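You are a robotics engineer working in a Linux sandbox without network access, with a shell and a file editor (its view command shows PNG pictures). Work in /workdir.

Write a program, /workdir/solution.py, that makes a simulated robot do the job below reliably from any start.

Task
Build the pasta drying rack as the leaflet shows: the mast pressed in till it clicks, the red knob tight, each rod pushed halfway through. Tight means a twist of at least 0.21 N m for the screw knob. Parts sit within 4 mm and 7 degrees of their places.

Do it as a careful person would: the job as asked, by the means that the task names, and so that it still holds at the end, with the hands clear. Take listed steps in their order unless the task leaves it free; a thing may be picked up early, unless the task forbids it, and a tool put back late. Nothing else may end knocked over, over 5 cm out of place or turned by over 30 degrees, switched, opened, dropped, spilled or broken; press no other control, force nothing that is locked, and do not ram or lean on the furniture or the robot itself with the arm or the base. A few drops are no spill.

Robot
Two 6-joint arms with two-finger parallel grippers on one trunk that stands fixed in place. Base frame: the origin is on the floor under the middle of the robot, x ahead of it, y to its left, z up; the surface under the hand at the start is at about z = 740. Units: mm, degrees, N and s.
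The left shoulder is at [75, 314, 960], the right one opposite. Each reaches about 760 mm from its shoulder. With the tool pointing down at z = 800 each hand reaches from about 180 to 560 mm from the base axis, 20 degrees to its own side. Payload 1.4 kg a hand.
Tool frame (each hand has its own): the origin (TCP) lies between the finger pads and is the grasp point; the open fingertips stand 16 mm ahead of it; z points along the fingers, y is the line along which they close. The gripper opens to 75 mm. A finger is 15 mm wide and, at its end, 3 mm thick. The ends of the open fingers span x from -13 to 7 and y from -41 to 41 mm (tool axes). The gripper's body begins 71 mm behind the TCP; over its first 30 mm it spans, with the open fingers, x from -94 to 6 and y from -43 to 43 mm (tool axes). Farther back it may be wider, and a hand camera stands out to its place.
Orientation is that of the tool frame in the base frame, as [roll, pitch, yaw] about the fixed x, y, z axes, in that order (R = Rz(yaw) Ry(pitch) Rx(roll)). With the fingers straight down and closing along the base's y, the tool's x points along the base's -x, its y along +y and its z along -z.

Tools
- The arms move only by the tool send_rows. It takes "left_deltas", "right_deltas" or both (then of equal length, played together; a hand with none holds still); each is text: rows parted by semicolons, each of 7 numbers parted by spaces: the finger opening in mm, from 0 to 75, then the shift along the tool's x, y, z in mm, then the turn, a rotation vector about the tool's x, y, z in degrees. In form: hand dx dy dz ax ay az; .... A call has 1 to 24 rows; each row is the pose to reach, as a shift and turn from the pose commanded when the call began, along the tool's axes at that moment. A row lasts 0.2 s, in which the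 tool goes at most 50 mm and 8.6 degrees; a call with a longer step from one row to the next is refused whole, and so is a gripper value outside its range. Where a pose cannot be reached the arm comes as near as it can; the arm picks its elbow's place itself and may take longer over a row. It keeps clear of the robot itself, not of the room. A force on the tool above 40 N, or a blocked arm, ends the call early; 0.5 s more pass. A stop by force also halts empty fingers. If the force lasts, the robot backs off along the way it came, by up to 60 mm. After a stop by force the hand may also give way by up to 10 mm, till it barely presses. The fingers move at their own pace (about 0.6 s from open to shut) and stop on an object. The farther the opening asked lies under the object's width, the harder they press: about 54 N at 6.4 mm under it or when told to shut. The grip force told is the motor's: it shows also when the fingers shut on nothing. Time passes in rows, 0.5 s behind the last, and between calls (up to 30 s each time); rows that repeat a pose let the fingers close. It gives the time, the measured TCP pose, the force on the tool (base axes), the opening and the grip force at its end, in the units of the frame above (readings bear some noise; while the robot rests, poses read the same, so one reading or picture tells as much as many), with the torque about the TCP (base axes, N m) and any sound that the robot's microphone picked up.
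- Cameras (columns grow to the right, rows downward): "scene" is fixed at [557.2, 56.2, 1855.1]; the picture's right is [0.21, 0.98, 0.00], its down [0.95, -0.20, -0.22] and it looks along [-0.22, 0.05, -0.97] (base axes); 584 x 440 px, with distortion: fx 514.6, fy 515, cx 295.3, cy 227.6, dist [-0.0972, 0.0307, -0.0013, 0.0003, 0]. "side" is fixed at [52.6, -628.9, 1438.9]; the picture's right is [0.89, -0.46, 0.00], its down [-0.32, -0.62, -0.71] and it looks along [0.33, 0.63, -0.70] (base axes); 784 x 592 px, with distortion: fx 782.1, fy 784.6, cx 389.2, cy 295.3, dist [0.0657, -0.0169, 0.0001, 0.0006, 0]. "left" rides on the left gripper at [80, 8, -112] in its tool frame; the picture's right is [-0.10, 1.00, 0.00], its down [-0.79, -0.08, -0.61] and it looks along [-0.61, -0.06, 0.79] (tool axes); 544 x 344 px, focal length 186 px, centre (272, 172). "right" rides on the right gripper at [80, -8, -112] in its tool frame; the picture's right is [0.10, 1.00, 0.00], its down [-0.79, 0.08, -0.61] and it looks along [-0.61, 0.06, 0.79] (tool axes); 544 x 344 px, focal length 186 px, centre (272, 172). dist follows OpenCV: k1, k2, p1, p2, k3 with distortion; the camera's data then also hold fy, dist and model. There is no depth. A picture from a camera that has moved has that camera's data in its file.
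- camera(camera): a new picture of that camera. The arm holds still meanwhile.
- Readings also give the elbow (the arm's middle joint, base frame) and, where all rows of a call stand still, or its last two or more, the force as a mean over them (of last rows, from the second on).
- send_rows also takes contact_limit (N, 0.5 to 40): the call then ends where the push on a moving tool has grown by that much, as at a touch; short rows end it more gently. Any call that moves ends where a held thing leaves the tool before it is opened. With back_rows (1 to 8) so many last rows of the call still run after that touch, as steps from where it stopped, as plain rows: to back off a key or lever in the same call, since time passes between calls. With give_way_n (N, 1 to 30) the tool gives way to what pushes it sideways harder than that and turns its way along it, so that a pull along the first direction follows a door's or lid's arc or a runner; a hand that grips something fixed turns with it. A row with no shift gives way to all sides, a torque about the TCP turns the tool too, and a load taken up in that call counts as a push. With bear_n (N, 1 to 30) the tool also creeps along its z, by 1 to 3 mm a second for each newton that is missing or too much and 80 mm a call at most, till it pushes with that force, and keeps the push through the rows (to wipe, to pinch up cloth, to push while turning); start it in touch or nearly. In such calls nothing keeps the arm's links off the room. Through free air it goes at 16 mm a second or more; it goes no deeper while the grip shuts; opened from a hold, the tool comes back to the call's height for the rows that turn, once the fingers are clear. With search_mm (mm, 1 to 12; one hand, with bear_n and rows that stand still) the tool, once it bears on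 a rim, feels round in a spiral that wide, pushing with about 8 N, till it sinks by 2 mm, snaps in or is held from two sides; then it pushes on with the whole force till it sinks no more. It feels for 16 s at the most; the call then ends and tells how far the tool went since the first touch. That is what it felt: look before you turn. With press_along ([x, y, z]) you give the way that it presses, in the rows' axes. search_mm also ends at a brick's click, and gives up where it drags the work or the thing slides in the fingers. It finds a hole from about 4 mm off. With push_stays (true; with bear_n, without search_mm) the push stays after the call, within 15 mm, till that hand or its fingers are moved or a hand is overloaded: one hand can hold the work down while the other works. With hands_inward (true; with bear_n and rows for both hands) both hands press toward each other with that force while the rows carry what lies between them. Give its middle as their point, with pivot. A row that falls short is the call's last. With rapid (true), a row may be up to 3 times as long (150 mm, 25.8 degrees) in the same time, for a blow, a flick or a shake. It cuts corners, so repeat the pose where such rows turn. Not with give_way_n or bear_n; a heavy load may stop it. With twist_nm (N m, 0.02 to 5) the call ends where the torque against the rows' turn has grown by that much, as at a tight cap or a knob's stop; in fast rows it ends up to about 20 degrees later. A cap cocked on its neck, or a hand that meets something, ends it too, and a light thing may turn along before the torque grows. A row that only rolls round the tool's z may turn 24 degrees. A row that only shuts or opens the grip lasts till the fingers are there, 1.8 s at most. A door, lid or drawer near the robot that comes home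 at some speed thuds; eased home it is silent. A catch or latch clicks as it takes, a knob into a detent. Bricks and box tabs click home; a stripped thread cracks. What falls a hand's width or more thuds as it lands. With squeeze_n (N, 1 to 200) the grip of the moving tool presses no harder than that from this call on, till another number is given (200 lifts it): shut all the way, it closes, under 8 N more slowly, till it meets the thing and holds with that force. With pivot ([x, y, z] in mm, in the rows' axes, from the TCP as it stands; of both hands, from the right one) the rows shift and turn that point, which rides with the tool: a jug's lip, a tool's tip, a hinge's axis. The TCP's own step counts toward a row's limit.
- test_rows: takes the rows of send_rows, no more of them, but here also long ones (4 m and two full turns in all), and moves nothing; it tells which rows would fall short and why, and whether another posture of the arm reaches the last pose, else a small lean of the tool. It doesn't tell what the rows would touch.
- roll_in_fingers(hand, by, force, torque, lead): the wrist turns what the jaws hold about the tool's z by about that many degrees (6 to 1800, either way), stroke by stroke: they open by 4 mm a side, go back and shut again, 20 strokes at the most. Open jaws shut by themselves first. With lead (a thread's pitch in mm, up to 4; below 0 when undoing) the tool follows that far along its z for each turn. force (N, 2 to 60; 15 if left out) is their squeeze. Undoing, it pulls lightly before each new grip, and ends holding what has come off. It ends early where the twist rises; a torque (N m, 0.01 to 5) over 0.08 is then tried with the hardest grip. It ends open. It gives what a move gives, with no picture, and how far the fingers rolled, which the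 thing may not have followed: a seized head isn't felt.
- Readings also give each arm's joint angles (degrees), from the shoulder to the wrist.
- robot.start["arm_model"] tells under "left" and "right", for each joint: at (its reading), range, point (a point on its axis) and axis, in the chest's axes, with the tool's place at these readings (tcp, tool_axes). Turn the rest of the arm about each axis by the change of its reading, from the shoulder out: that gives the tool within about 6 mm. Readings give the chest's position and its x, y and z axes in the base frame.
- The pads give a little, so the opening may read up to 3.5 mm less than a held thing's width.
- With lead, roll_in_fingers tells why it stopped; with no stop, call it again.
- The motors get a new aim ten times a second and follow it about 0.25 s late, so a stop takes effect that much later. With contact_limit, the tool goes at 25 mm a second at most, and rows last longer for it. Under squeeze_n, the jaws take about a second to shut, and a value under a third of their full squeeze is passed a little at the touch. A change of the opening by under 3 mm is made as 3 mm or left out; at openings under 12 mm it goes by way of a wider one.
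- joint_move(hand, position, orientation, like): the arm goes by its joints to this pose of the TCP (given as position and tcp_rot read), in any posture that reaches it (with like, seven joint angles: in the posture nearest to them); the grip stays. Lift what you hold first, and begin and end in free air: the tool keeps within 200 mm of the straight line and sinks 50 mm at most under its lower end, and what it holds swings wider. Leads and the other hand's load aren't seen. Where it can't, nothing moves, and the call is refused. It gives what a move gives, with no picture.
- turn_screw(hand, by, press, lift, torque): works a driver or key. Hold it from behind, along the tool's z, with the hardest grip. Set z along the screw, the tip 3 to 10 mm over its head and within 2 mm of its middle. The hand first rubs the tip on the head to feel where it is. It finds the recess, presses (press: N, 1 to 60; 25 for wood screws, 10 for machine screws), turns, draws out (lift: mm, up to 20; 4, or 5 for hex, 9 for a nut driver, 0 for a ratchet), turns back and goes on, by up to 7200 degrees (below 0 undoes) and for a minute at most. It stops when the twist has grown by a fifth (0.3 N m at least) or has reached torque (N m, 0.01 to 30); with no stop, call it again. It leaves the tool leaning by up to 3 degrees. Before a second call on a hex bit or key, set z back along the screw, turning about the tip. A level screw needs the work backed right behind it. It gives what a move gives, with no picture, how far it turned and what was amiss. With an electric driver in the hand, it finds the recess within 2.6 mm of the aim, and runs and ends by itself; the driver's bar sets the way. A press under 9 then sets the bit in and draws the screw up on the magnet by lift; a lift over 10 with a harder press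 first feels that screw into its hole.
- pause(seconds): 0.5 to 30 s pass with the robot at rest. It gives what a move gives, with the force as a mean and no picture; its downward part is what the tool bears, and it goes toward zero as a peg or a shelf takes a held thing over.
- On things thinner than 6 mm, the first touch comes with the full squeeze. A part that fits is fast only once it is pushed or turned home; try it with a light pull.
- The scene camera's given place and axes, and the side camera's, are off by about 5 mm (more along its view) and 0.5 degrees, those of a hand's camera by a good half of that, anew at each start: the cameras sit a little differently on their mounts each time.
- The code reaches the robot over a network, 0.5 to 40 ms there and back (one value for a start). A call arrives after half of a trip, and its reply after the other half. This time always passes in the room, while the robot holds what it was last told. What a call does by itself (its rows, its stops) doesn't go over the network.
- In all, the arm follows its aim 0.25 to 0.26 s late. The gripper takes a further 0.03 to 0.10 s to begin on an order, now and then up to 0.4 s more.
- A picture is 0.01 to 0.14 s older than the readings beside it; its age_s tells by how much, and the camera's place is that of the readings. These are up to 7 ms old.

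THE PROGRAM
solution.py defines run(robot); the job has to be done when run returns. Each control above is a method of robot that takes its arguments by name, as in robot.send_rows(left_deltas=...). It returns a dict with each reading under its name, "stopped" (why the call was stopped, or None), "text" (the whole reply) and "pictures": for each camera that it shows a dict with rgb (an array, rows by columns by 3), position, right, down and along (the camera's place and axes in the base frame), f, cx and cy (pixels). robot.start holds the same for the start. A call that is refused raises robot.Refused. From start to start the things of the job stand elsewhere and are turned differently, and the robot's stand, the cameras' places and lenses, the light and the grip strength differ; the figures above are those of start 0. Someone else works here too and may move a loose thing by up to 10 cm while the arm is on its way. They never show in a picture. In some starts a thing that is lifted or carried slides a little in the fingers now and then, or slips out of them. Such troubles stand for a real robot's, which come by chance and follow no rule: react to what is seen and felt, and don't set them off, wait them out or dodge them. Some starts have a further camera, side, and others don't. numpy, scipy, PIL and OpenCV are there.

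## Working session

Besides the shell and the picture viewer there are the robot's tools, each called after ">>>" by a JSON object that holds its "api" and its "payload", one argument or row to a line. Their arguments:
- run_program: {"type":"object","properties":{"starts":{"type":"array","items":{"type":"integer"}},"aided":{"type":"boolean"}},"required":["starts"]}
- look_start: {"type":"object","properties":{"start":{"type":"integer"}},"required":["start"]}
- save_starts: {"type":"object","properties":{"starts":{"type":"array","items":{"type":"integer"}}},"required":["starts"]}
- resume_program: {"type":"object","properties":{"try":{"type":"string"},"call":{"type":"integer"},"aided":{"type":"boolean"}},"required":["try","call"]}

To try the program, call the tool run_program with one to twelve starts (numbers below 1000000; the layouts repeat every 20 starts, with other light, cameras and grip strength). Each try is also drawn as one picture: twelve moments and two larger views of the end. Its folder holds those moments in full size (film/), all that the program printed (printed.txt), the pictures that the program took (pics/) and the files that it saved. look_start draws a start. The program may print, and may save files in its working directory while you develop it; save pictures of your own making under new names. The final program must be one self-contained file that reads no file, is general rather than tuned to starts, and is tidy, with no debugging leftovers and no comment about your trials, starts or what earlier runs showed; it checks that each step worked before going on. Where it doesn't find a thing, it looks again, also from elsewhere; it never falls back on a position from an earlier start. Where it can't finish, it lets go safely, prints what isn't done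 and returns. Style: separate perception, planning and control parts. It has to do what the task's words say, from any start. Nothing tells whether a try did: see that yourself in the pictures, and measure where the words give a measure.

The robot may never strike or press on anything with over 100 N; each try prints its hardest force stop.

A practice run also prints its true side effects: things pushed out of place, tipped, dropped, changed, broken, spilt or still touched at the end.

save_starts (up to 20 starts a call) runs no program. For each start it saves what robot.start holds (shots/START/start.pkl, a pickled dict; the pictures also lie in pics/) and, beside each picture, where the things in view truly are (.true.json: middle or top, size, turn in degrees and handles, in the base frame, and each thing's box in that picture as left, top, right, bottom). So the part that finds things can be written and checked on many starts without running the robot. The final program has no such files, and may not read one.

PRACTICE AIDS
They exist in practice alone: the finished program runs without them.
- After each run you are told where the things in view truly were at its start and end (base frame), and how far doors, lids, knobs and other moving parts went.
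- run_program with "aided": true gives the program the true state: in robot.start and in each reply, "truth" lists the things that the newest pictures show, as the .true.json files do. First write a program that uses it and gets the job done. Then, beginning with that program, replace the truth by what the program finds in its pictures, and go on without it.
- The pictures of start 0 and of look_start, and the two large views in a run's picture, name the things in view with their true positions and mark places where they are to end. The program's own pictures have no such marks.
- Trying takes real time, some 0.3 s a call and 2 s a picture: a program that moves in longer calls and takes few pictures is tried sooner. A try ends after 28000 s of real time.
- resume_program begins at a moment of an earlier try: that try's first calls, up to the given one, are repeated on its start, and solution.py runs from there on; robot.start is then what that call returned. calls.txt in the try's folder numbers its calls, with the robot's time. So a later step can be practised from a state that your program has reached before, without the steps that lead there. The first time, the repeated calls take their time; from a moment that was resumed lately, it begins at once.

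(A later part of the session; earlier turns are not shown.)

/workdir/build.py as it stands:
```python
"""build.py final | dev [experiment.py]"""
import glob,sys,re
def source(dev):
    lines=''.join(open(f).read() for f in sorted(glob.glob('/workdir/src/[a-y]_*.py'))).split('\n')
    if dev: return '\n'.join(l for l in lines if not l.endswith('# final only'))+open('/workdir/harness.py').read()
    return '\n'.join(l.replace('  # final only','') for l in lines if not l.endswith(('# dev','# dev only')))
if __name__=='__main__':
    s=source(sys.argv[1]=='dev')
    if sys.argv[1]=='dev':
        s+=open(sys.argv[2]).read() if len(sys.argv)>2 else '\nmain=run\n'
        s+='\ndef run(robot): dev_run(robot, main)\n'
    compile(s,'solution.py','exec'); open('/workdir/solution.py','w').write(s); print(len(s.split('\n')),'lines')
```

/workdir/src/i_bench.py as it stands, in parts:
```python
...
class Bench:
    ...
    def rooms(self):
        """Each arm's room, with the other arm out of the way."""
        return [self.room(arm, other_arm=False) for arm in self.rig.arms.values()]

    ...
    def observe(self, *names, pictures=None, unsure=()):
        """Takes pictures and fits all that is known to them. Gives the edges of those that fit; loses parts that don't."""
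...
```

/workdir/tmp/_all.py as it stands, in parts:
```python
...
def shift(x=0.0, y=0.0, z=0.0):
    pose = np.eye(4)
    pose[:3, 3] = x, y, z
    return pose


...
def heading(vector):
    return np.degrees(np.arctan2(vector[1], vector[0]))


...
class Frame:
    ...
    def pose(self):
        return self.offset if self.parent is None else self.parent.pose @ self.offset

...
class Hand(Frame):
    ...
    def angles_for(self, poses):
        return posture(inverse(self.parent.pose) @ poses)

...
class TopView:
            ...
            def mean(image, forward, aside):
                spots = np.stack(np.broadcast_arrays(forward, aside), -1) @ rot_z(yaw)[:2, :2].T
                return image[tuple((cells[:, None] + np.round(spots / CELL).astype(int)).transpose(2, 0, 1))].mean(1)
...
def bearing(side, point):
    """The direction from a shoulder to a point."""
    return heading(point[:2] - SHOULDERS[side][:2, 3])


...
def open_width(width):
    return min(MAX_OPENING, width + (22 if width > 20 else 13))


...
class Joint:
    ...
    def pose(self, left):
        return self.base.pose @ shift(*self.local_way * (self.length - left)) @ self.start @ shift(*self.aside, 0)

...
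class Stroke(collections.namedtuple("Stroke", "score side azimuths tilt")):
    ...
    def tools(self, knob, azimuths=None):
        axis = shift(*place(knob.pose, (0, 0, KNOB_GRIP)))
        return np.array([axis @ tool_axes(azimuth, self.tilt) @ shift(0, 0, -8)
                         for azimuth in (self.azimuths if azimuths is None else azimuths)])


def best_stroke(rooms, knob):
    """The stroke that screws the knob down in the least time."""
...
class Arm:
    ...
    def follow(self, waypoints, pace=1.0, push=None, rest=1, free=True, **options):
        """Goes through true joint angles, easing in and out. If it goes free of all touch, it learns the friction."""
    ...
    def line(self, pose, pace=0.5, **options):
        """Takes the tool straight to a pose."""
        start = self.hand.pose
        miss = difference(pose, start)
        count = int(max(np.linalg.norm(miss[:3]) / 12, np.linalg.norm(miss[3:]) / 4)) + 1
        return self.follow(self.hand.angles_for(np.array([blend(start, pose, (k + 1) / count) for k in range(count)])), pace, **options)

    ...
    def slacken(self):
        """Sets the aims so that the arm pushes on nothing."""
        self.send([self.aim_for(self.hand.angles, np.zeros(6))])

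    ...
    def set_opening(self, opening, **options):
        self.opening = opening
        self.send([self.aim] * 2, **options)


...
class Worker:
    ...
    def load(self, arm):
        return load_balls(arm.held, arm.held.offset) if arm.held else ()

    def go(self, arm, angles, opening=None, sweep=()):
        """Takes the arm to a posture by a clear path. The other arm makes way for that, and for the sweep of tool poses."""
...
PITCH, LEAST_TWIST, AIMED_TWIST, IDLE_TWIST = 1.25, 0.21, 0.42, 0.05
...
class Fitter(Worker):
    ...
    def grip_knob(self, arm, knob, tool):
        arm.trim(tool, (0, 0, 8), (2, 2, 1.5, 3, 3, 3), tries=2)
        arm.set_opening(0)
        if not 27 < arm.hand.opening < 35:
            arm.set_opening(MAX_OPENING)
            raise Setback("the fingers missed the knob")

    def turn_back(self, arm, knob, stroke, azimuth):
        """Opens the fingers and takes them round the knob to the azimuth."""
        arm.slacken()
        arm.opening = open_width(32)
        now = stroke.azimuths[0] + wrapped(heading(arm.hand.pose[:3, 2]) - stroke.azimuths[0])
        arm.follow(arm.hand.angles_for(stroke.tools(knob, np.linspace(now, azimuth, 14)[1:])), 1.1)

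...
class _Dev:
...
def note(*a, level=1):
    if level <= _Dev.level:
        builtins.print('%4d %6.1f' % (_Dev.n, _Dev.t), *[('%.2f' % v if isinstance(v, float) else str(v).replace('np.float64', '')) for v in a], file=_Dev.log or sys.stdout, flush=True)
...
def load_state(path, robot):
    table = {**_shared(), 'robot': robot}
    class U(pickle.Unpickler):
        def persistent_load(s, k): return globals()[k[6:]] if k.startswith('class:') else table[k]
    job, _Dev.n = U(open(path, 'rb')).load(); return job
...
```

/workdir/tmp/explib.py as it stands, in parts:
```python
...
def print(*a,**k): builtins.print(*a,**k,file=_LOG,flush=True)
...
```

```bash
cd /workdir; for r in runs/028_*; do echo "== $r pecks $(grep -c 'stuck at' $r/log.txt)"; grep "SETBACK\|!!\|SOUND\|reviewed\|TEST\|regrip\| rods \|twists\|strays" $r/log.txt | grep -v "heard: snap" | cut -c1-190; done
```

```text
== runs/028_start78 pecks 4
  54  103.9 !! stops so far: 1 | stopped in row 6 (left hand): the arm was blocked; the commanded pose is now the measured one
 423  741.1   twists [0.00 0.02 0.06 0.03 0.02 0.02 0.00 0.03 0.04 0.03 0.03 0.05 0.00 0.03 0.05]
 440  770.4   twists [0.00 0.00 0.02 0.04 0.05 0.06 0.03 0.01 0.06 0.03 0.05 0.07 0.05 0.05 0.05]
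 462  803.5   twists [0.00 0.05 0.05 0.08 0.09 0.12 0.14 0.15 0.22 0.25 0.31 0.35 0.39 0.41 0.43]
 845 1293.8 rods [0.54 0.98 0.52 0.61 0.11 1.16]
 845 1293.8 DONE see that the rods are halfway through
== runs/028_start79 pecks 0
  85  136.1 !! stops so far: 1 | stopped in row 9 (right hand): the arm was blocked; the commanded pose is now the measured one
  87  137.6 SETBACK at 'set the rack within reach': stopped in row 9 (right hand): the arm was blocked; the commanded pose is now the measured one  ['attempt', 'place_rack', 'slide', 'line',
  93  143.8 SETBACK at 'set the rack within reach': the rack has been moved  ['attempt', 'place_rack', 'slide']
 452  755.3   twists [0.00 0.02 0.03 -0.01 0.02 0.01 0.03 -0.02 0.04 0.04 0.05 0.04 0.03 0.04 0.09]
 470  782.3   twists [0.00 0.07 0.14 0.09 0.15 0.21 0.23 0.31 0.32 0.35 0.43 0.46]
 760 1147.5 rods [-0.93 0.55 -0.32 -0.24 0.80 -0.01]
 760 1147.5 DONE see that the rods are halfway through
 762 1149.1 TEST recentre 3
 762 1149.1 regrip right -5.53 [[0.23 0.69 -0.68]
== runs/028_start80 pecks 0
  86  140.7 !! stopped in row 7 (left hand): the held thing left the tool; the commanded pose is now the measured one
  88  142.2 SETBACK at 'put the short block on': stopped in row 7 (left hand): the held thing left the tool; the commanded pose is now the measured one  ['attempt', 'stack_up', 'mount', 'app
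 128  206.2 poor 0 strays ['foot']
 152  267.2 poor 0 strays ['long block']
 451  797.4   twists [0.00 0.02 -0.02 0.02 0.03 0.05 -0.01 0.04 0.02 0.04 0.01 0.02 0.06 0.07 0.08]
 468  826.6   twists [0.00 0.03 0.04 0.02 0.02 0.04 -0.01 0.02 0.03 0.03 0.07 0.05 0.04 0.00 0.03]
 489  858.8   twists [0.00 0.03 0.02 -0.01 -0.02 0.04 0.03 0.03 0.04 0.01 0.06 0.04 0.03 0.04 0.06]
 505  886.4   twists [0.00 0.02 0.06 0.09 0.11 0.17 0.16 0.21 0.23 0.30 0.33 0.37 0.46 0.42]
 821 1320.5 rods [-0.29 0.47 0.11 -1.00 0.38 0.83]
 821 1320.5 DONE see that the rods are halfway through
== runs/028_start81 pecks 0
  49   85.0 !! stops so far: 1 | stopped in row 7 (left hand): the arm was blocked; the commanded pose is now the measured one
 140  220.3 poor 0 strays ['spacer']
 140  220.3 SETBACK at 'put the spacer on': the spacer has been moved  ['attempt', 'stack_up', 'mount', 'fetch', 'take']
 439  757.3   twists [0.00 0.04 0.04 0.06 0.00 0.06 0.02 0.03 0.03 0.02 0.02 0.02 0.02 0.02 0.03]
 460  789.5   twists [0.00 0.04 -0.01 0.05 0.00 0.03 0.06 0.03 0.06 0.03 0.10 0.01 0.02 0.02 0.04]
 478  819.7   twists [0.00 0.06 0.00 0.04 0.01 0.00 0.06 0.01 0.01 0.03 0.00 0.06 0.04 0.08 0.04]
 495  848.8   twists [0.00 0.06 0.09 0.07 0.06 0.05 0.02 0.08 0.07 0.06 0.06 0.06 0.08 0.10 0.09]
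 517  881.4   twists [0.00 0.06 0.05 0.10 0.08 0.07 0.11 0.12 0.10 0.06 0.10 0.09 0.13 0.11 0.10]
 534  910.6   twists [0.00 0.12 0.11 0.14 0.11 0.14 0.16 0.13 0.18 0.21 0.17 0.17 0.19 0.22 0.20]
 540  920.4   twists [0.00 0.24 0.26 0.59]
 819 1285.9 rods [-0.34 -0.80 0.00 1.22 0.82 -0.42]
 819 1285.9 DONE see that the rods are halfway through
 821 1287.7 TEST recentre 4
 821 1287.7 regrip left -5.10 [[0.80 -0.21 -0.55]
== runs/028_start82 pecks 0
  11   27.6 reviewed short block 0.68 31
 458  806.3   twists [0.00 0.01 0.04 0.02 0.02 0.02 0.03 0.02 0.01 0.04 0.01 0.02 0.02 0.01 0.03]
 475  835.3   twists [0.00 0.01 0.04 0.04 0.05 0.03 0.06 0.03 0.05 0.04 0.05 0.02 0.08 0.05 0.04]
 496  867.6   twists [0.00 0.03 0.06 0.03 0.04 0.09 0.06 0.11 0.11 0.13 0.18 0.20 0.24 0.30 0.31]
 504  880.6   twists [0.00 0.34 0.41 0.42 0.45]
 765 1215.9 !! stopped in row 6 (right hand): the held thing left the tool; the commanded pose is now the measured one
 767 1217.4 SETBACK at 'push rod 2 through the long block': stopped in row 6 (right hand): the held thing left the tool; the commanded pose is now the measured one  ['attempt', 'thread_rod',
 791 1260.8 poor 1 strays []
 800 1269.7 poor 1 strays []
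 804 1274.2 poor 1 strays []
 818 1294.2 poor 1 strays []
 822 1298.9 poor 1 strays []
 826 1304.0 poor 1 strays []
 830 1309.6 poor 1 strays []
 836 1317.2 poor 1 strays []
 840 1330.4 rods [0.39 -0.01 0.31 -0.40 0.25 -0.72]
 840 1330.4 DONE see that the rods are halfway through
== runs/028_start83 pecks 0
  68  101.3 !! stops so far: 1 | stopped in row 6 (left hand): the arm was blocked; the commanded pose is now the measured one
  71  105.6 !! stops so far: 2 | stopped in row 9 (left hand): the arm was blocked; the commanded pose is now the measured one
 409  686.5   twists [0.00 0.03 0.01 0.04 0.05 0.04 0.03 0.02 0.03 0.03 0.02 0.01 0.03 0.03 0.03]
 428  717.3   twists [0.00 0.01 0.01 0.03 -0.02 0.01 0.02 -0.01 0.02 0.02 0.06 0.06 0.02 0.04 0.03]
 448  748.7   twists [0.00 0.01 0.03 0.01 0.02 0.02 0.03 0.01 0.01 0.03 0.01 0.01 0.04 0.03 0.04]
 466  778.3   twists [0.00 0.08 0.01 0.02 0.05 0.01 0.04 0.04 0.04 0.03 0.02 0.04 0.01 0.07 0.07]
 483  807.7   twists [0.00 0.09 0.05 0.04 0.06 0.02 0.07 0.07 0.04 0.08 0.08 0.04 0.06 0.07 0.11]
 505  840.1   twists [0.00 0.10 0.04 0.10 0.06 0.10 0.09 0.07 0.10 0.11 0.14 0.12 0.10 0.10 0.12]
 524  870.9   twists [0.00 0.10 0.08 0.09 0.12 0.15 0.13 0.14 0.12 0.14 0.18 0.19 0.25 0.28 0.32]
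 531  880.6   twists [0.00 0.65 0.64]
 737 1134.0 SETBACK at 'push rod 1 through the long block': no clear path to fold the arm  ['attempt', 'thread_rod', 'mount', 'fetch', 'take', 'go', 'park']
 740 1153.9 SETBACK at 'push rod 1 through the long block': no clear path to fold the arm  ['attempt', 'thread_rod', 'mount', 'fetch', 'take', 'go', 'park']
 835 1306.0 rods [0.34 -0.16 0.45 0.19 -0.41 -0.56]
 835 1306.0 DONE see that the rods are halfway through
 837 1307.6 TEST recentre 5
 837 1307.6 regrip right -5.00 [[0.78 0.30 -0.56]
== runs/028_start84 pecks 0
 387  658.9   twists [0.00 0.03 0.04 0.00 0.06 0.03 0.04 0.01 0.03 0.04 0.00 0.01 0.02 0.05 0.02]
 405  688.8   twists [0.00 0.05 0.01 0.01 0.01 0.03 0.03 0.03 0.01 0.02 0.02 0.05 0.05 0.02 0.06]
 424  719.8   twists [0.00 0.01 0.06 0.03 0.03 0.00 0.03 0.05 0.05 0.07 0.02 0.03 0.04 0.04 -0.02]
 446  752.6   twists [0.00 -0.01 0.00 0.04 0.03 0.01 0.08 0.02 0.02 0.03 0.00 0.03 0.01 0.01 0.01]
 464  782.5   twists [0.00 0.03 0.05 0.04 0.04 0.06 0.02 0.04 0.06 0.04 -0.02 0.01 0.05 0.02 0.01]
 483  813.3   twists [0.00 0.03 0.04 0.05 0.04 0.01 0.03 0.05 0.07 0.05 0.00 0.06 0.08 0.02 0.04]
 504  845.9   twists [0.00 0.05 0.03 0.04 0.04 0.06 0.06 0.06 0.04 0.06 0.06 0.07 0.06 0.07 0.08]
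 523  876.8   twists [0.00 0.08 0.09 0.12 0.07 0.12 0.10 0.08 0.14 0.11 0.12 0.08 0.13 0.09 0.11]
 541  906.9   twists [0.00 0.10 0.12 0.15 0.10 0.17 0.12 0.19 0.23 0.20 0.19 0.22 0.21 0.22 0.62]
 811 1277.3 rods [-0.66 0.24 1.43 -0.28 0.03 -0.05]
 811 1277.3 DONE see that the rods are halfway through
== runs/028_start85 pecks 0
 158  244.0 poor 0 strays ['medium block']
 158  244.0 SETBACK at 'put the medium block on': the medium block has been moved  ['attempt', 'stack_up', 'mount', 'fetch', 'take']
 162  247.8 SETBACK at 'put the medium block on': the medium block has been moved  ['attempt', 'stack_up', 'mount', 'fetch', 'take']
 247  371.9 poor 1 strays []
 247  371.9 SETBACK at 'put the spacer on': the spacer has been moved  ['attempt', 'stack_up', 'mount', 'fetch', 'take']
 429  667.3 !! stopped in row 5 (left hand): the torque grew by the amount asked; the commanded pose is now the measured one
 518  858.4   twists [0.00 0.06 0.03 0.03 0.06 0.04 0.02 0.03 0.04 0.02 0.00 0.04 0.02 0.04 0.03]
 536  888.1   twists [0.00 0.01 0.02 0.06 0.03 0.03 0.05 0.06 0.03 0.03 0.01 0.02 0.04 0.02 0.08]
 554  917.9   twists [0.00 0.06 0.03 0.04 0.08 0.09 0.06 0.10 0.06 0.07 0.02 0.05 0.04 0.06 0.09]
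 576  950.2   twists [0.00 0.08 0.06 0.08 0.08 0.06 0.10 0.04 0.08 0.14 0.08 0.07 0.09 0.08 0.13]
 593  979.2   twists [0.00 0.04 0.09 0.05 0.10 0.12 0.08 0.13 0.10 0.08 0.15 0.13 0.10 0.12 0.12]
 604  995.4   twists [0.00 0.14 0.13 0.11 0.16 0.27 0.60]
 898 1394.8 rods [0.65 -0.09 0.52 -0.19 1.33 0.03]
 898 1394.8 DONE see that the rods are halfway through
 900 1396.5 TEST recentre 0
 900 1396.5 regrip right -6.08 [[0.69 0.38 -0.62]
== runs/028_start87 pecks 1
  92  144.9 !! stopped in row 6 (right hand): the held thing left the tool; the commanded pose is now the measured one
  94  146.4 SETBACK at 'put the short block on': stopped in row 6 (right hand): the held thing left the tool; the commanded pose is now the measured one  ['attempt', 'stack_up', 'mount', 'fe
 215  332.6 poor 0 strays ['foot']
 230  354.5 SETBACK at 'put the spacer on': the rack has been moved  ['attempt', 'stack_up', 'mount', 'enter', 'align', 'look']
 266  406.9 !! stopped in row 6 (left hand): the held thing left the tool; the commanded pose is now the measured one
 268  408.3 SETBACK at 'put the long block on': stopped in row 6 (left hand): the held thing left the tool; the commanded pose is now the measured one  ['attempt', 'stack_up', 'mount', 'fetc
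 331  510.4 SETBACK at 'set the knob on': no clear path  ['attempt', 'set_knob', 'mount', 'fetch', 'drag', 'go']
 499  846.3   twists [0.00 0.05 0.05 0.07 -0.01 0.03 0.01 0.06 0.03 0.06 0.06 0.04 0.02 0.06 0.03]
 516  875.2   twists [0.00 0.00 0.03 0.04 0.03 0.01 -0.02 0.02 0.03 0.05 0.05 0.04 0.04 0.01 0.03]
 536  906.0   twists [0.00 0.04 0.01 0.03 0.01 -0.01 0.03 0.01 0.03 -0.01 0.07 0.06 0.02 0.05 0.05]
 554  935.5   twists [0.00 0.07 0.05 0.08 0.10 0.12 0.13 0.14 0.15 0.19 0.23 0.28 0.33 0.42 0.44]
 591  999.0 !! stopped in row 6 (left hand): the held thing left the tool; the commanded pose is now the measured one
 593 1000.5 SETBACK at 'push rod 1 through the short block': stopped in row 6 (left hand): the held thing left the tool; the commanded pose is now the measured one  ['attempt', 'thread_rod',
 918 1433.0 rods [-0.76 -1.31 1.51 -0.27 1.61 -0.03]
 918 1433.0 DONE see that the rods are halfway through
 920 1434.8 TEST recentre 1
 920 1434.8 regrip right -5.66 [[0.27 0.93 -0.25]
== runs/028_start88 pecks 14
 146  214.7 poor 0 strays ['foot']
 163  240.4 SETBACK at 'put the medium block on': the rack has been moved  ['attempt', 'stack_up', 'mount', 'enter', 'align', 'look']
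 443  727.1   twists [0.00 0.01 0.03 0.04 0.02 0.06 0.02 0.07 0.02 0.04 0.03 0.05 0.05 0.07 0.00]
 464  758.7   twists [0.00 0.03 0.04 0.12 0.05 0.07 0.12 0.17 0.14 0.21 0.28 0.26 0.40 0.35 0.43]
 470  767.6   twists [0.00 0.52 0.49]
 916 1294.4 SETBACK at 'push rod 2 through the long block': the rod doesn't go in  ['attempt', 'thread_rod', 'mount', 'enter']
 960 1338.9 rods [-0.44 0.13 0.69 2.48 1.26 0.22]
 960 1338.9 DONE see that the rods are halfway through
== runs/028_start93 pecks 1
 444  730.5   twists [0.00 0.04 0.06 -0.01 0.05 0.01 0.04 0.02 0.03 0.04 0.05 0.04 0.02 0.03 0.03]
 462  760.5   twists [0.00 0.06 0.01 0.02 0.05 0.04 0.01 0.02 0.01 0.04 0.04 -0.01 0.04 0.03 0.06]
 482  791.3   twists [0.00 0.01 0.03 0.03 0.02 0.04 0.03 0.06 0.00 0.07 0.07 0.04 0.08 0.05 0.01]
 500  820.8   twists [0.00 0.05 0.04 0.06 0.06 0.06 0.09 0.07 0.16 0.14 0.20 0.20 0.27 0.28 0.36]
 507  833.5   twists [0.00 0.35 0.39 0.43 0.49]
 812 1222.1 rods [0.09 -0.04 -0.26 -0.28 0.88 0.28]
 812 1222.1 DONE see that the rods are halfway through
 814 1223.8 TEST recentre 4
 814 1223.8 regrip right -5.06 [[0.64 0.29 -0.71]
== runs/028_start94 pecks 0
  20   44.3 SETBACK at 'make room for the rack': the knob has been moved  ['attempt', 'make_room', 'clear_away', 'take']
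  26   56.0 SETBACK at 'make room for the rack': the knob has been moved  ['attempt', 'make_room', 'clear_away', 'take']
  32   67.7 SETBACK at 'make room for the rack': the knob has been moved  ['attempt', 'make_room', 'clear_away', 'take']
  80  137.2 !! left hand out of reach, approached as far as the arm can: row 1 (row 1: the arm would meet the robot's body; short by 29.0 mm and 7.0 degrees)
  83  139.9 !! left hand out of reach, approached as far as the arm can: row 3 (row 3: the arm would meet the robot's body; short by 13.0 mm and 3.0 degrees)
  86  142.5 !! left hand out of reach, approached as far as the arm can: row 3 (row 3: the arm would meet the robot's body; short by 5.0 mm and 1.0 degrees)
  89  145.3 !! left hand out of reach, approached as far as the arm can: row 3 (row 3: the arm would meet the robot's body; short by 18.0 mm and 4.0 degrees)
 115  180.3 SETBACK at 'put the short block on': the short block sits badly in the fingers  ['attempt', 'stack_up', 'mount', 'approach']
 163  252.7 poor 0 strays ['foot']
 178  281.6 SETBACK at 'put the spacer on': the rack has been moved  ['attempt', 'stack_up', 'mount', 'enter', 'align', 'look']
 490  807.0   twists [0.00 0.00 0.01 0.02 0.03 0.04 0.01 0.02 -0.03 0.02 0.03 0.04 0.01 0.04 0.02]
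 509  837.3   twists [0.00 0.03 0.00 -0.01 0.03 0.06 0.03 0.03 0.03 0.04 -0.01 0.02 0.02 0.00 -0.01]
 528  867.8   twists [0.00 0.01 0.04 0.03 0.01 0.02 0.00 0.01 0.01 0.06 0.02 0.02 0.03 0.00 -0.03]
 550  900.1   twists [0.00 0.04 0.04 0.01 0.01 0.02 0.00 0.02 0.03 0.02 0.04 -0.01 0.02 0.05 0.03]
 569  930.4   twists [0.00 0.05 0.03 -0.01 0.05 0.02 0.02 0.02 0.05 -0.01 0.04 0.00 -0.03 0.02 0.06]
 586  958.5   twists [0.00 0.00 0.02 0.07 0.11 0.10 0.16 0.17 0.24 0.28 0.25 0.32 0.39 0.47]
 876 1331.0 rods [0.88 -0.63 1.14 0.27 0.64 -1.02]
 876 1331.0 DONE see that the rods are halfway through
```

View /workdir/runs/028_start80/film.png

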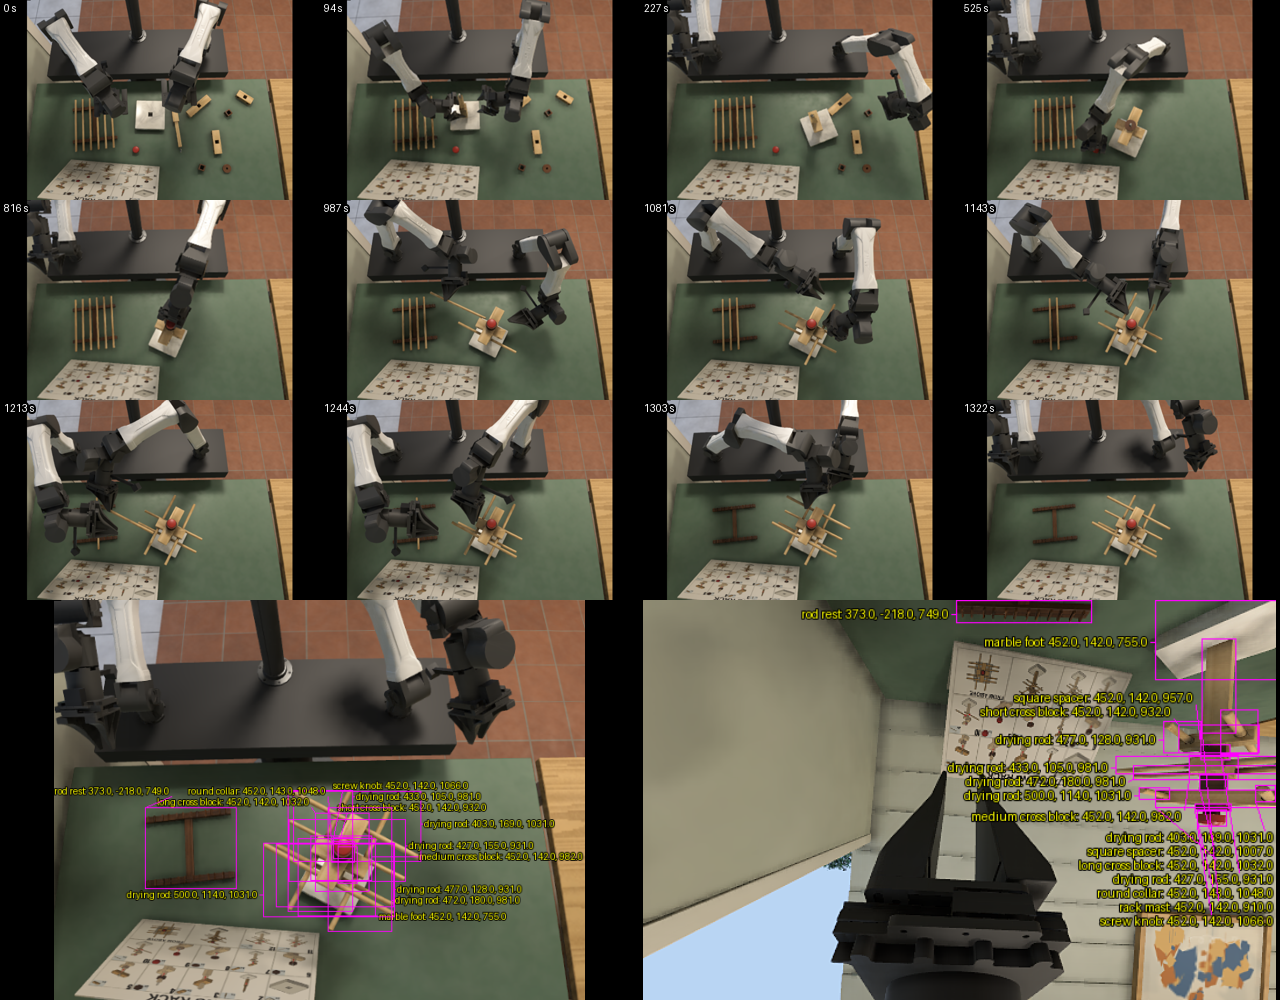

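```bash
cd /workdir && for r in runs/02[5-8]_*; do t=$(grep twists $r/log.txt | awk '{gsub(/[\[\]]/,""); printf "%s ", $NF}'); g=$(grep " gap " $r/log.txt | tail -1 | awk '{print $NF}'); [ -n "$t" ] && echo "${r#runs/} L$(( ${r##*start} % 20 )) gap $g : $t"; done; python3 - <<'EOF'
import json,glob
d=json.load(open(sorted(glob.glob('/workdir/shots/0/pics/*.true.json'))[0]))
t=d['things'] if isinstance(d,dict) else d
print([x for x in t if 'knob' in x['name']], [k for k in d] if isinstance(d,dict) else '')
EOF
```

```text
025_start0 L0 gap -0.16 : 0.05 0.02 0.00 0.39 0.47 
025_start3 L3 gap 0.10 : 0.01 0.02 0.08 0.48 
025_start4 L4 gap 0.34 : 0.03 0.43 
027_start66 L6 gap 0.03 : 0.00 0.04 0.01 0.01 0.08 0.10 0.15 0.64 
027_start69 L9 gap 0.18 : 0.04 0.04 0.10 0.10 0.14 0.54 
027_start70 L10 gap 0.16 : -0.01 0.07 0.04 0.09 0.06 0.14 0.15 0.63 
027_start71 L11 gap 0.17 : 0.05 0.06 0.47 
027_start72 L12 gap 0.18 : 0.07 0.04 0.04 0.36 0.48 
027_start73 L13 gap -0.01 : 0.02 0.03 0.08 0.27 0.46 
027_start75 L15 gap -0.21 : 0.01 0.01 0.03 0.10 0.06 0.12 0.69 
027_start76 L16 gap 0.12 : 0.04 0.03 0.04 0.45 
027_start77 L17 gap 0.01 : 0.06 0.06 0.07 0.03 0.27 0.48 
028_start78 L18 gap -0.05 : 0.05 0.05 0.43 
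028_start79 L19 gap 0.19 : 0.09 0.46 
028_start80 L0 gap 0.06 : 0.08 0.03 0.06 0.42 
028_start81 L1 gap 0.18 : 0.03 0.04 0.04 0.09 0.10 0.20 0.59 
028_start82 L2 gap 0.07 : 0.03 0.04 0.31 0.45 
028_start83 L3 gap -0.33 : 0.03 0.03 0.04 0.07 0.11 0.12 0.32 0.64 
028_start84 L4 gap -0.05 : 0.02 0.06 -0.02 0.01 0.01 0.04 0.08 0.11 0.62 
028_start85 L5 gap 0.31 : 0.03 0.08 0.09 0.13 0.12 0.60 
028_start87 L7 gap 0.16 : 0.03 0.03 0.05 0.44 
028_start88 L8 gap 0.28 : 0.00 0.43 0.49 
028_start93 L13 gap -0.13 : 0.03 0.06 0.01 0.36 0.49 
028_start94 L14 gap 0.32 : 0.02 -0.01 -0.03 0.03 0.06 0.47 
[{'name': 'screw knob', 'centre': [505.0, -12.0, 753.0], 'size': [32.0, 32.0, 26.0], 'yaw': 36.0, 'tilt': 0, 'foot_top_z': [740.0, 766.0], 'box': [99, 193, 115, 205]}] ['time_s', 'things']
```

```bash
cd /workdir && for s in 85 79; do grep "STATE step1[23]" runs/028_start$s/log.txt; done; sed -n 60,100p harness.py; ls tmp/e*.py | tail -3; cat tmp/e30.py | head -20
```

```text
 609  998.9 STATE step12 call 609
 677 1102.0 STATE step13 call 677
 475  785.9 STATE step12 call 475
 521  843.9 STATE step13 call 521
    setattr(cls, name, outer)
for _n in ('inspect', 'confirm'): _snap(Worker, _n)
def dev_run(robot, main):
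    _Dev.calls = open('log.pkl', 'wb'); pickle.dump(robot.start, _Dev.calls); _Dev.log = open('log.txt', 'w'); t = time.process_time(); w = time.time()
    try: main(_Robot(robot))
    except BaseException: note(traceback.format_exc()); builtins.print('CRASH', traceback.format_exc()[-300:])
    note('END cpu %.0f real %.0f' % (time.process_time() - t, time.time() - w))
    _Dev.calls.close(); open('first.txt', 'w').write(str(_Dev.first)); note('mem', __import__('resource').getrusage(0).ru_maxrss // 1024); pickle.dump(_Dev.traces, open('traces.pkl', 'wb'))
tmp/ed5.py
tmp/ed6.py
tmp/explib.py
def main(robot):
    j = Job(robot); f, b = j.fitter, j.bench; f.survey(); note('DONE survey')
    for part in list(b.lies):
        if part.kind in ('foot', 'rod'): continue
        for k in range(3):
            rooms = b.rooms(); g = graspability(rooms, part)
            if g > -40: break
            d = best_drag(rooms, part, b.table, [o for o in b.lies if o.kind != 'foot']); note('hard', part.kind, part.middle, g, d and d.score)
            if not d: break
            try: f.drag(part, d)
            except Setback as e: note('SETBACK', e); f.recover(True)
            note('after', part.middle, heading(part.pose[:3, 0]), part.pose[2, 2], part in b.lies, graspability(b.rooms(), part))
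    f.stand_down()
```

```bash
cd /workdir && cat > tmp/e35.py <<'EOF'
def main(robot):
    k = int(os.getcwd().split('start')[-1]); _Dev.snaps = False
    j = load_state(f'/workdir/runs/028_start{k}/state_step12.pkl', robot); f, b = j.fitter, j.bench; knob = j.stack[-1]
    stroke = best_stroke(b.rooms(), knob); arm = f.rig.arms[stroke.side]; tools = stroke.tools(knob); mid = len(tools) // 2
    def truth():
        o = robot.camera(camera='scene'); t = o.get('truth'); t = t['things'] if isinstance(t, dict) else t
        d = {x['name']: x for x in t or []}
        return [(n[:5], d[n]['yaw'], d[n]['centre'][2]) for n in ('screw knob', 'round collar', 'long cross block', 'marble foot') if n in d]
    f.go(arm, arm.hand.angles_for(tools[mid] @ shift(0, 0, -30)), open_width(32)); b.observe(arm.side); arm.line(stroke.tools(knob)[mid])
    def slow(sign, limit=9):
        middle = np.clip(bearing(arm.side, knob.middle), stroke.azimuths[-1] + 20, stroke.azimuths[0] - 20)
        az = np.arange(min(middle + 28, stroke.azimuths[0]), max(middle - 29, stroke.azimuths[-1]), -4.0)[::sign]
        f.turn_back(arm, knob, stroke, az[0]); tools = stroke.tools(knob, az); note('truth', truth()); f.grip_knob(arm, knob, tools[0]); tw, fz, hd = [], [], []
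        h0 = heading(arm.hand.pose[:3, 2])
        for tool in tools[1:]:
            arm.follow([arm.hand.angles_for(tool)], 0.4, free=False, rest=2)
            tw.append(f.rig.readings[arm.side + '_torque'][2] - sign * IDLE_TWIST); fz.append(f.rig.readings[arm.side + '_contact_force'][2]); hd.append(heading(arm.hand.pose[:3, 2]) - h0)
            if np.mean(tw[-2:]) > limit: break
        note('stroke', sign, np.array(tw)); note('   fz', np.round(fz).astype(int), 'heading', np.round(hd).astype(int))
        return np.mean(tw[-2:])
    for rounds in range(2):
        for n in range(5): slow(-1)
        for n in range(8):
            if slow(1, 0.42) > 0.42: break
    arm.slacken(); arm.set_opening(open_width(32)); note('truth', truth())
EOF
python3 build.py dev tmp/e35.py
```

```text
3177 lines
```

>>> {"api": "resume_program", "payload": {
  "try": "028_start85",
  "call": 609,
  "aided": true
}}

```text
start 85: the program ran to its end; ended at 1607 s after 406 calls; force stops 0; side effects: none; picture: runs/029_start85/film.png
truly, at the start (base frame, mm): marble foot middle [499.0, -106.0, 755.0], turned -26.0 degrees; short cross block middle [662.0, -10.0, 752.0], turned 20.0 degrees; drying rod middle [526.0, -310.0, 757.0], turned -111.0 degrees; drying rod middle [513.0, -344.0, 757.0], turned -111.0 degrees; square spacer middle [746.0, 84.0, 753.0], turned 55.0 degrees; medium cross block middle [598.0, 425.0, 752.0], turned 1.0 degrees; drying rod middle [500.0, -377.0, 757.0], turned -111.0 degrees; drying rod middle [487.0, -411.0, 757.0], turned -111.0 degrees; square spacer middle [502.0, 300.0, 753.0], turned -173.0 degrees; long cross block middle [558.0, 220.0, 752.0], turned 91.0 degrees; drying rod middle [474.0, -444.0, 757.0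], turned -111.0 degrees; drying rod middle [461.0, -478.0, 757.0], turned -111.0 degrees; round collar middle [626.0, 167.0, 744.0], turned -166.0 degrees; rack mast middle [542.0, 78.0, 754.0], turned -91.0 degrees; screw knob middle [695.0, -159.0, 753.0], turned 162.0 degrees; rod rest middle [493.0, -394.0, 749.0], turned -111.0 degrees
truly, at the end (base frame, mm): marble foot middle [382.0, 50.0, 755.0], turned -1.0 degrees; short cross block middle [382.0, 50.0, 932.0], turned 89.0 degrees; drying rod middle [526.0, -310.0, 757.0], turned -111.0 degrees; drying rod middle [513.0, -344.0, 757.0], turned -111.0 degrees; square spacer middle [382.0, 50.0, 1007.0], turned -94.0 degrees; medium cross block middle [382.0, 50.0, 982.0], turned -3.0 degrees; drying rod middle [500.0, -377.0, 757.0], turned -111.0 degrees; drying rod middle [487.0, -411.0, 757.0], turned -111.0 degrees; square spacer middle [382.0, 50.0, 957.0], turned 178.0 degrees; long cross block middle [382.0, 50.0, 1031.0], turned 85.0 degrees; drying rod middle [474.0, -444.0, 757.0], turned -111.0 degrees; drying rod middle [461.0, -478.0, 757.0], turned -111.0 degrees; round collar middle [382.0, 49.0, 1048.0], turned 150.0 degrees; rack mast middle [382.0, 50.0, 910.0], turned -91.0 degrees; screw knob middle [382.0, 50.0, 1065.0], turned 21.0 degrees
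```

```bash
cd /workdir && grep "truth\|stroke\|fz\|SOUND\|!!" runs/029_start85/log.txt | cut -c13-190 | sed "s/ heading.*//"
```

```text
truth [('screw', 24.0, 1065.0), ('round', 154.0, 1048.0), ('long ', 88.0, 1031.0), ('marbl', 2.0, 755.0)]
stroke -1 [-0.03 -0.07 -0.05 -0.07 -0.06 -0.08 -0.10 -0.13 -0.07 -0.08 -0.10 -0.10 -0.10 -0.07]
   fz [ 2  2  3  3  3  2 -3  2 -2 -3  0 -3 -2  0]
truth [('screw', 79.0, 1065.0), ('round', 166.0, 1048.0), ('long ', 96.0, 1032.0), ('marbl', 2.0, 755.0)]
stroke -1 [-0.09 -0.06 -0.08 -0.06 -0.05 -0.08 -0.06 -0.06 -0.06 -0.08 -0.05 -0.04 -0.06 -0.07]
   fz [ 3  2  2  2  2  1  3  0  0  1  0  0  1 -1]
truth [('screw', 135.0, 1066.0), ('round', 169.0, 1048.0), ('long ', 96.0, 1032.0), ('marbl', 2.0, 755.0)]
stroke -1 [-0.03 -0.04 -0.04 -0.06 -0.06 -0.03 -0.05 -0.01 -0.04 -0.08 -0.10 -0.05 -0.07 -0.03]
   fz [ 1  3  3  2  2  3 -3  0  0  0  0  0  0  0]
truth [('screw', -170.0, 1066.0), ('round', 171.0, 1048.0), ('long ', 96.0, 1032.0), ('marbl', 2.0, 755.0)]
stroke -1 [0.02 -0.03 -0.03 -0.07 -0.09 -0.05 -0.03 0.01 -0.03 -0.02 -0.07 -0.06 -0.08 -0.03]
   fz [ 2  3  2  2  2  2  2  0  0  0 -1  0  0  0]
truth [('screw', -113.0, 1066.0), ('round', 171.0, 1049.0), ('long ', 95.0, 1032.0), ('marbl', 2.0, 755.0)]
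stroke -1 [-0.01 0.01 -0.05 -0.03 0.00 -0.04 -0.03 -0.04 -0.02 -0.02 -0.03 -0.04 0.00 -0.03]
   fz [ 1  2  3  2  3  1  2  0  0  1 -1  0  0  0]
truth [('screw', -56.0, 1066.0), ('round', 171.0, 1049.0), ('long ', 95.0, 1032.0), ('marbl', 2.0, 755.0)]
stroke 1 [0.01 0.03 0.04 0.05 0.01 0.01 0.01 0.07 0.05 0.04 0.08 0.06 0.02 0.05]
   fz [ 3  2  2  2  3  3 -1 -1  0 -2  0  0  0 -1]
truth [('screw', -112.0, 1066.0), ('round', 171.0, 1049.0), ('long ', 95.0, 1032.0), ('marbl', 2.0, 755.0)]
stroke 1 [0.01 0.01 0.02 0.04 0.04 0.02 0.05 0.06 0.07 0.06 0.05 0.05 0.04 0.03]
   fz [ 3  1  2  2  2  1 -3  0  0  0  0  0 -1  0]
truth [('screw', -170.0, 1066.0), ('round', 164.0, 1048.0), ('long ', 89.0, 1032.0), ('marbl', 2.0, 755.0)]
stroke 1 [0.07 0.03 0.05 0.11 0.09 0.09 0.09 0.07 0.11 0.07 0.04 0.10 0.06 0.09]
   fz [ 2  2  1  2  2  2  1 -5  0  0  0  0 -1  0]
truth [('screw', 134.0, 1066.0), ('round', 161.0, 1048.0), ('long ', 88.0, 1032.0), ('marbl', 2.0, 755.0)]
stroke 1 [0.09 0.07 0.08 0.09 0.06 0.08 0.08 0.06 0.11 0.13 0.08 0.11 0.10 0.13]
   fz [2 2 1 2 2 2 0 0 0 0 0 0 0 1]
truth [('screw', 78.0, 1065.0), ('round', 158.0, 1048.0), ('long ', 88.0, 1032.0), ('marbl', 2.0, 755.0)]
stroke 1 [0.11 0.15 0.11 0.14 0.10 0.12 0.14 0.15 0.15 0.15 0.12 0.15 0.10 0.56]
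   fz [ 1  2  3  1  2  0  2  1  0  0  0 -1  0  1]
truth [('screw', 25.0, 1065.0), ('round', 153.0, 1048.0), ('long ', 88.0, 1031.0), ('marbl', 1.0, 755.0)]
stroke 1 [0.64]
   fz [3]
truth [('screw', 23.0, 1065.0), ('round', 152.0, 1048.0), ('long ', 86.0, 1031.0), ('marbl', 0.0, 755.0)]
stroke -1 [-0.05 -0.07 -0.10 -0.05 -0.09 -0.07 -0.12 -0.07 -0.08 -0.06 -0.07 -0.07 -0.12 -0.07]
   fz [ 4  2  2  4  1  2  1 -3  0  0  0 -1  0 -1]
truth [('screw', 79.0, 1065.0), ('round', 163.0, 1048.0), ('long ', 94.0, 1032.0), ('marbl', 0.0, 755.0)]
stroke -1 [-0.10 -0.08 -0.05 -0.06 -0.09 -0.08 -0.12 -0.06 -0.07 -0.07 -0.07 -0.09 -0.05 -0.08]
   fz [ 1  2  2  3  2  2 -5  0  0  0  0  0  0  0]
truth [('screw', 135.0, 1066.0), ('round', 166.0, 1048.0), ('long ', 94.0, 1032.0), ('marbl', 0.0, 755.0)]
stroke -1 [-0.05 -0.05 -0.06 -0.05 -0.11 -0.06 -0.06 -0.07 -0.07 -0.11 -0.07 -0.02 -0.02 -0.09]
   fz [ 2  2  2  2  2  1  0 -2  0  0  0  0  0  0]
truth [('screw', -170.0, 1066.0), ('round', 168.0, 1048.0), ('long ', 94.0, 1032.0), ('marbl', 0.0, 755.0)]
stroke -1 [-0.04 -0.05 -0.03 -0.06 -0.06 -0.05 -0.04 0.00 -0.03 -0.01 0.01 -0.05 -0.03 -0.09]
   fz [ 2  2  2  1  3  2  3  0  0  0  0 -1  0  1]
truth [('screw', -114.0, 1066.0), ('round', 169.0, 1049.0), ('long ', 94.0, 1032.0), ('marbl', 0.0, 755.0)]
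stroke -1 [-0.05 -0.05 -0.03 -0.06 -0.03 -0.02 -0.03 -0.03 -0.01 -0.03 -0.01 -0.04 -0.01 -0.07]
   fz [ 2  1  3  2  1  1  0  0  0 -1  0  1  2  0]
truth [('screw', -57.0, 1066.0), ('round', 169.0, 1049.0), ('long ', 94.0, 1032.0), ('marbl', 0.0, 755.0)]
stroke 1 [0.04 0.06 0.03 0.02 0.01 0.02 0.04 0.01 0.01 0.05 0.04 0.02 0.04 0.00]
   fz [ 2  2  2  2  2 -3  2  0 -1  0  0  1  1  0]
truth [('screw', -113.0, 1066.0), ('round', 168.0, 1049.0), ('long ', 93.0, 1032.0), ('marbl', 0.0, 755.0)]
stroke 1 [0.03 0.03 0.06 0.03 0.03 0.06 0.04 0.04 0.04 0.04 0.03 0.06 0.04 0.06]
   fz [ 3  2  2  3  3  2  2 -3  0  1  0  0  0  0]
truth [('screw', -170.0, 1066.0), ('round', 162.0, 1048.0), ('long ', 87.0, 1032.0), ('marbl', 0.0, 755.0)]
stroke 1 [0.06 0.03 0.06 0.08 0.06 0.06 0.05 0.10 0.05 0.09 0.09 0.08 0.04 0.08]
   fz [ 1  1  1  1  2  2  2 -4  0  1  0  0  0  0]
truth [('screw', 134.0, 1066.0), ('round', 159.0, 1048.0), ('long ', 86.0, 1032.0), ('marbl', 0.0, 755.0)]
stroke 1 [0.09 0.10 0.06 0.08 0.11 0.07 0.09 0.08 0.11 0.08 0.07 0.10 0.12 0.10]
   fz [ 2  2  2  3  2  2  1  1  0  0  0 -1  0 -1]
truth [('screw', 77.0, 1065.0), ('round', 156.0, 1048.0), ('long ', 86.0, 1032.0), ('marbl', 0.0, 755.0)]
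stroke 1 [0.13 0.09 0.10 0.14 0.10 0.15 0.10 0.09 0.13 0.16 0.11 0.16 0.10 0.43]
   fz [ 2  3  2  2  2  3  0  0 -1  0 -1  0  0  0]
truth [('screw', 22.0, 1065.0), ('round', 151.0, 1048.0), ('long ', 86.0, 1031.0), ('marbl', 0.0, 755.0)]
stroke 1 [0.60]
   fz [2]
truth [('screw', 21.0, 1065.0), ('round', 150.0, 1048.0), ('long ', 85.0, 1031.0), ('marbl', -1.0, 755.0)]
```

>>> {"api": "resume_program", "payload": {
  "try": "028_start79",
  "call": 475,
  "aided": true
}}

```text
start 79: the program ran to its end; ended at 1378 s after 380 calls; force stops 0; side effects: none; picture: runs/030_start79/film.png
truly, at the start (base frame, mm): marble foot middle [472.0, 31.0, 755.0], turned 170.0 degrees; short cross block middle [254.0, 328.0, 752.0], turned 92.0 degrees; drying rod middle [296.0, -191.0, 757.0], turned -60.0 degrees; drying rod middle [315.0, -222.0, 757.0], turned -60.0 degrees; square spacer middle [434.0, 468.0, 753.0], turned -141.0 degrees; medium cross block middle [351.0, 313.0, 752.0], turned -9.0 degrees; drying rod middle [333.0, -253.0, 757.0], turned -60.0 degrees; drying rod middle [351.0, -285.0, 757.0], turned -60.0 degrees; square spacer middle [349.0, 414.0, 753.0], turned -142.0 degrees; long cross block middle [331.0, 77.0, 752.0], turned -73.0 degrees; drying rod middle [369.0, -316.0, 757.0], turned -60.0 degrees; drying rod middle [387.0, -347.0, 757.0], turned -60.0 degrees; round collar middle [536.0, 352.0, 744.0], turned -123.0 degrees; rack mast middle [326.0, 192.0, 754.0], turned -93.0 degrees; screw knob middle [241.0, -64.0, 753.0], turned 41.0 degrees; rod rest middle [342.0, -269.0, 749.0], turned -60.0 degrees
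truly, at the end (base frame, mm): marble foot middle [354.0, 26.0, 755.0], turned 175.0 degrees; short cross block middle [354.0, 26.0, 932.0], turned 85.0 degrees; drying rod middle [296.0, -191.0, 757.0], turned -60.0 degrees; drying rod middle [315.0, -222.0, 757.0], turned -60.0 degrees; square spacer middle [354.0, 26.0, 957.0], turned 176.0 degrees; medium cross block middle [354.0, 26.0, 982.0], turned -5.0 degrees; drying rod middle [333.0, -253.0, 757.0], turned -60.0 degrees; drying rod middle [351.0, -285.0, 757.0], turned -60.0 degrees; square spacer middle [354.0, 26.0, 1007.0], turned -96.0 degrees; long cross block middle [354.0, 26.0, 1032.0], turned -96.0 degrees; drying rod middle [369.0, -316.0, 757.0], turned -60.0 degrees; drying rod middle [387.0, -347.0, 757.0], turned -60.0 degrees; round collar middle [353.0, 26.0, 1048.0], turned 156.0 degrees; rack mast middle [354.0, 26.0, 910.0], turned 175.0 degrees; screw knob middle [354.0, 26.0, 1066.0], turned -39.0 degrees; rod rest middle [342.0, -269.0, 749.0], turned -60.0 degrees
```

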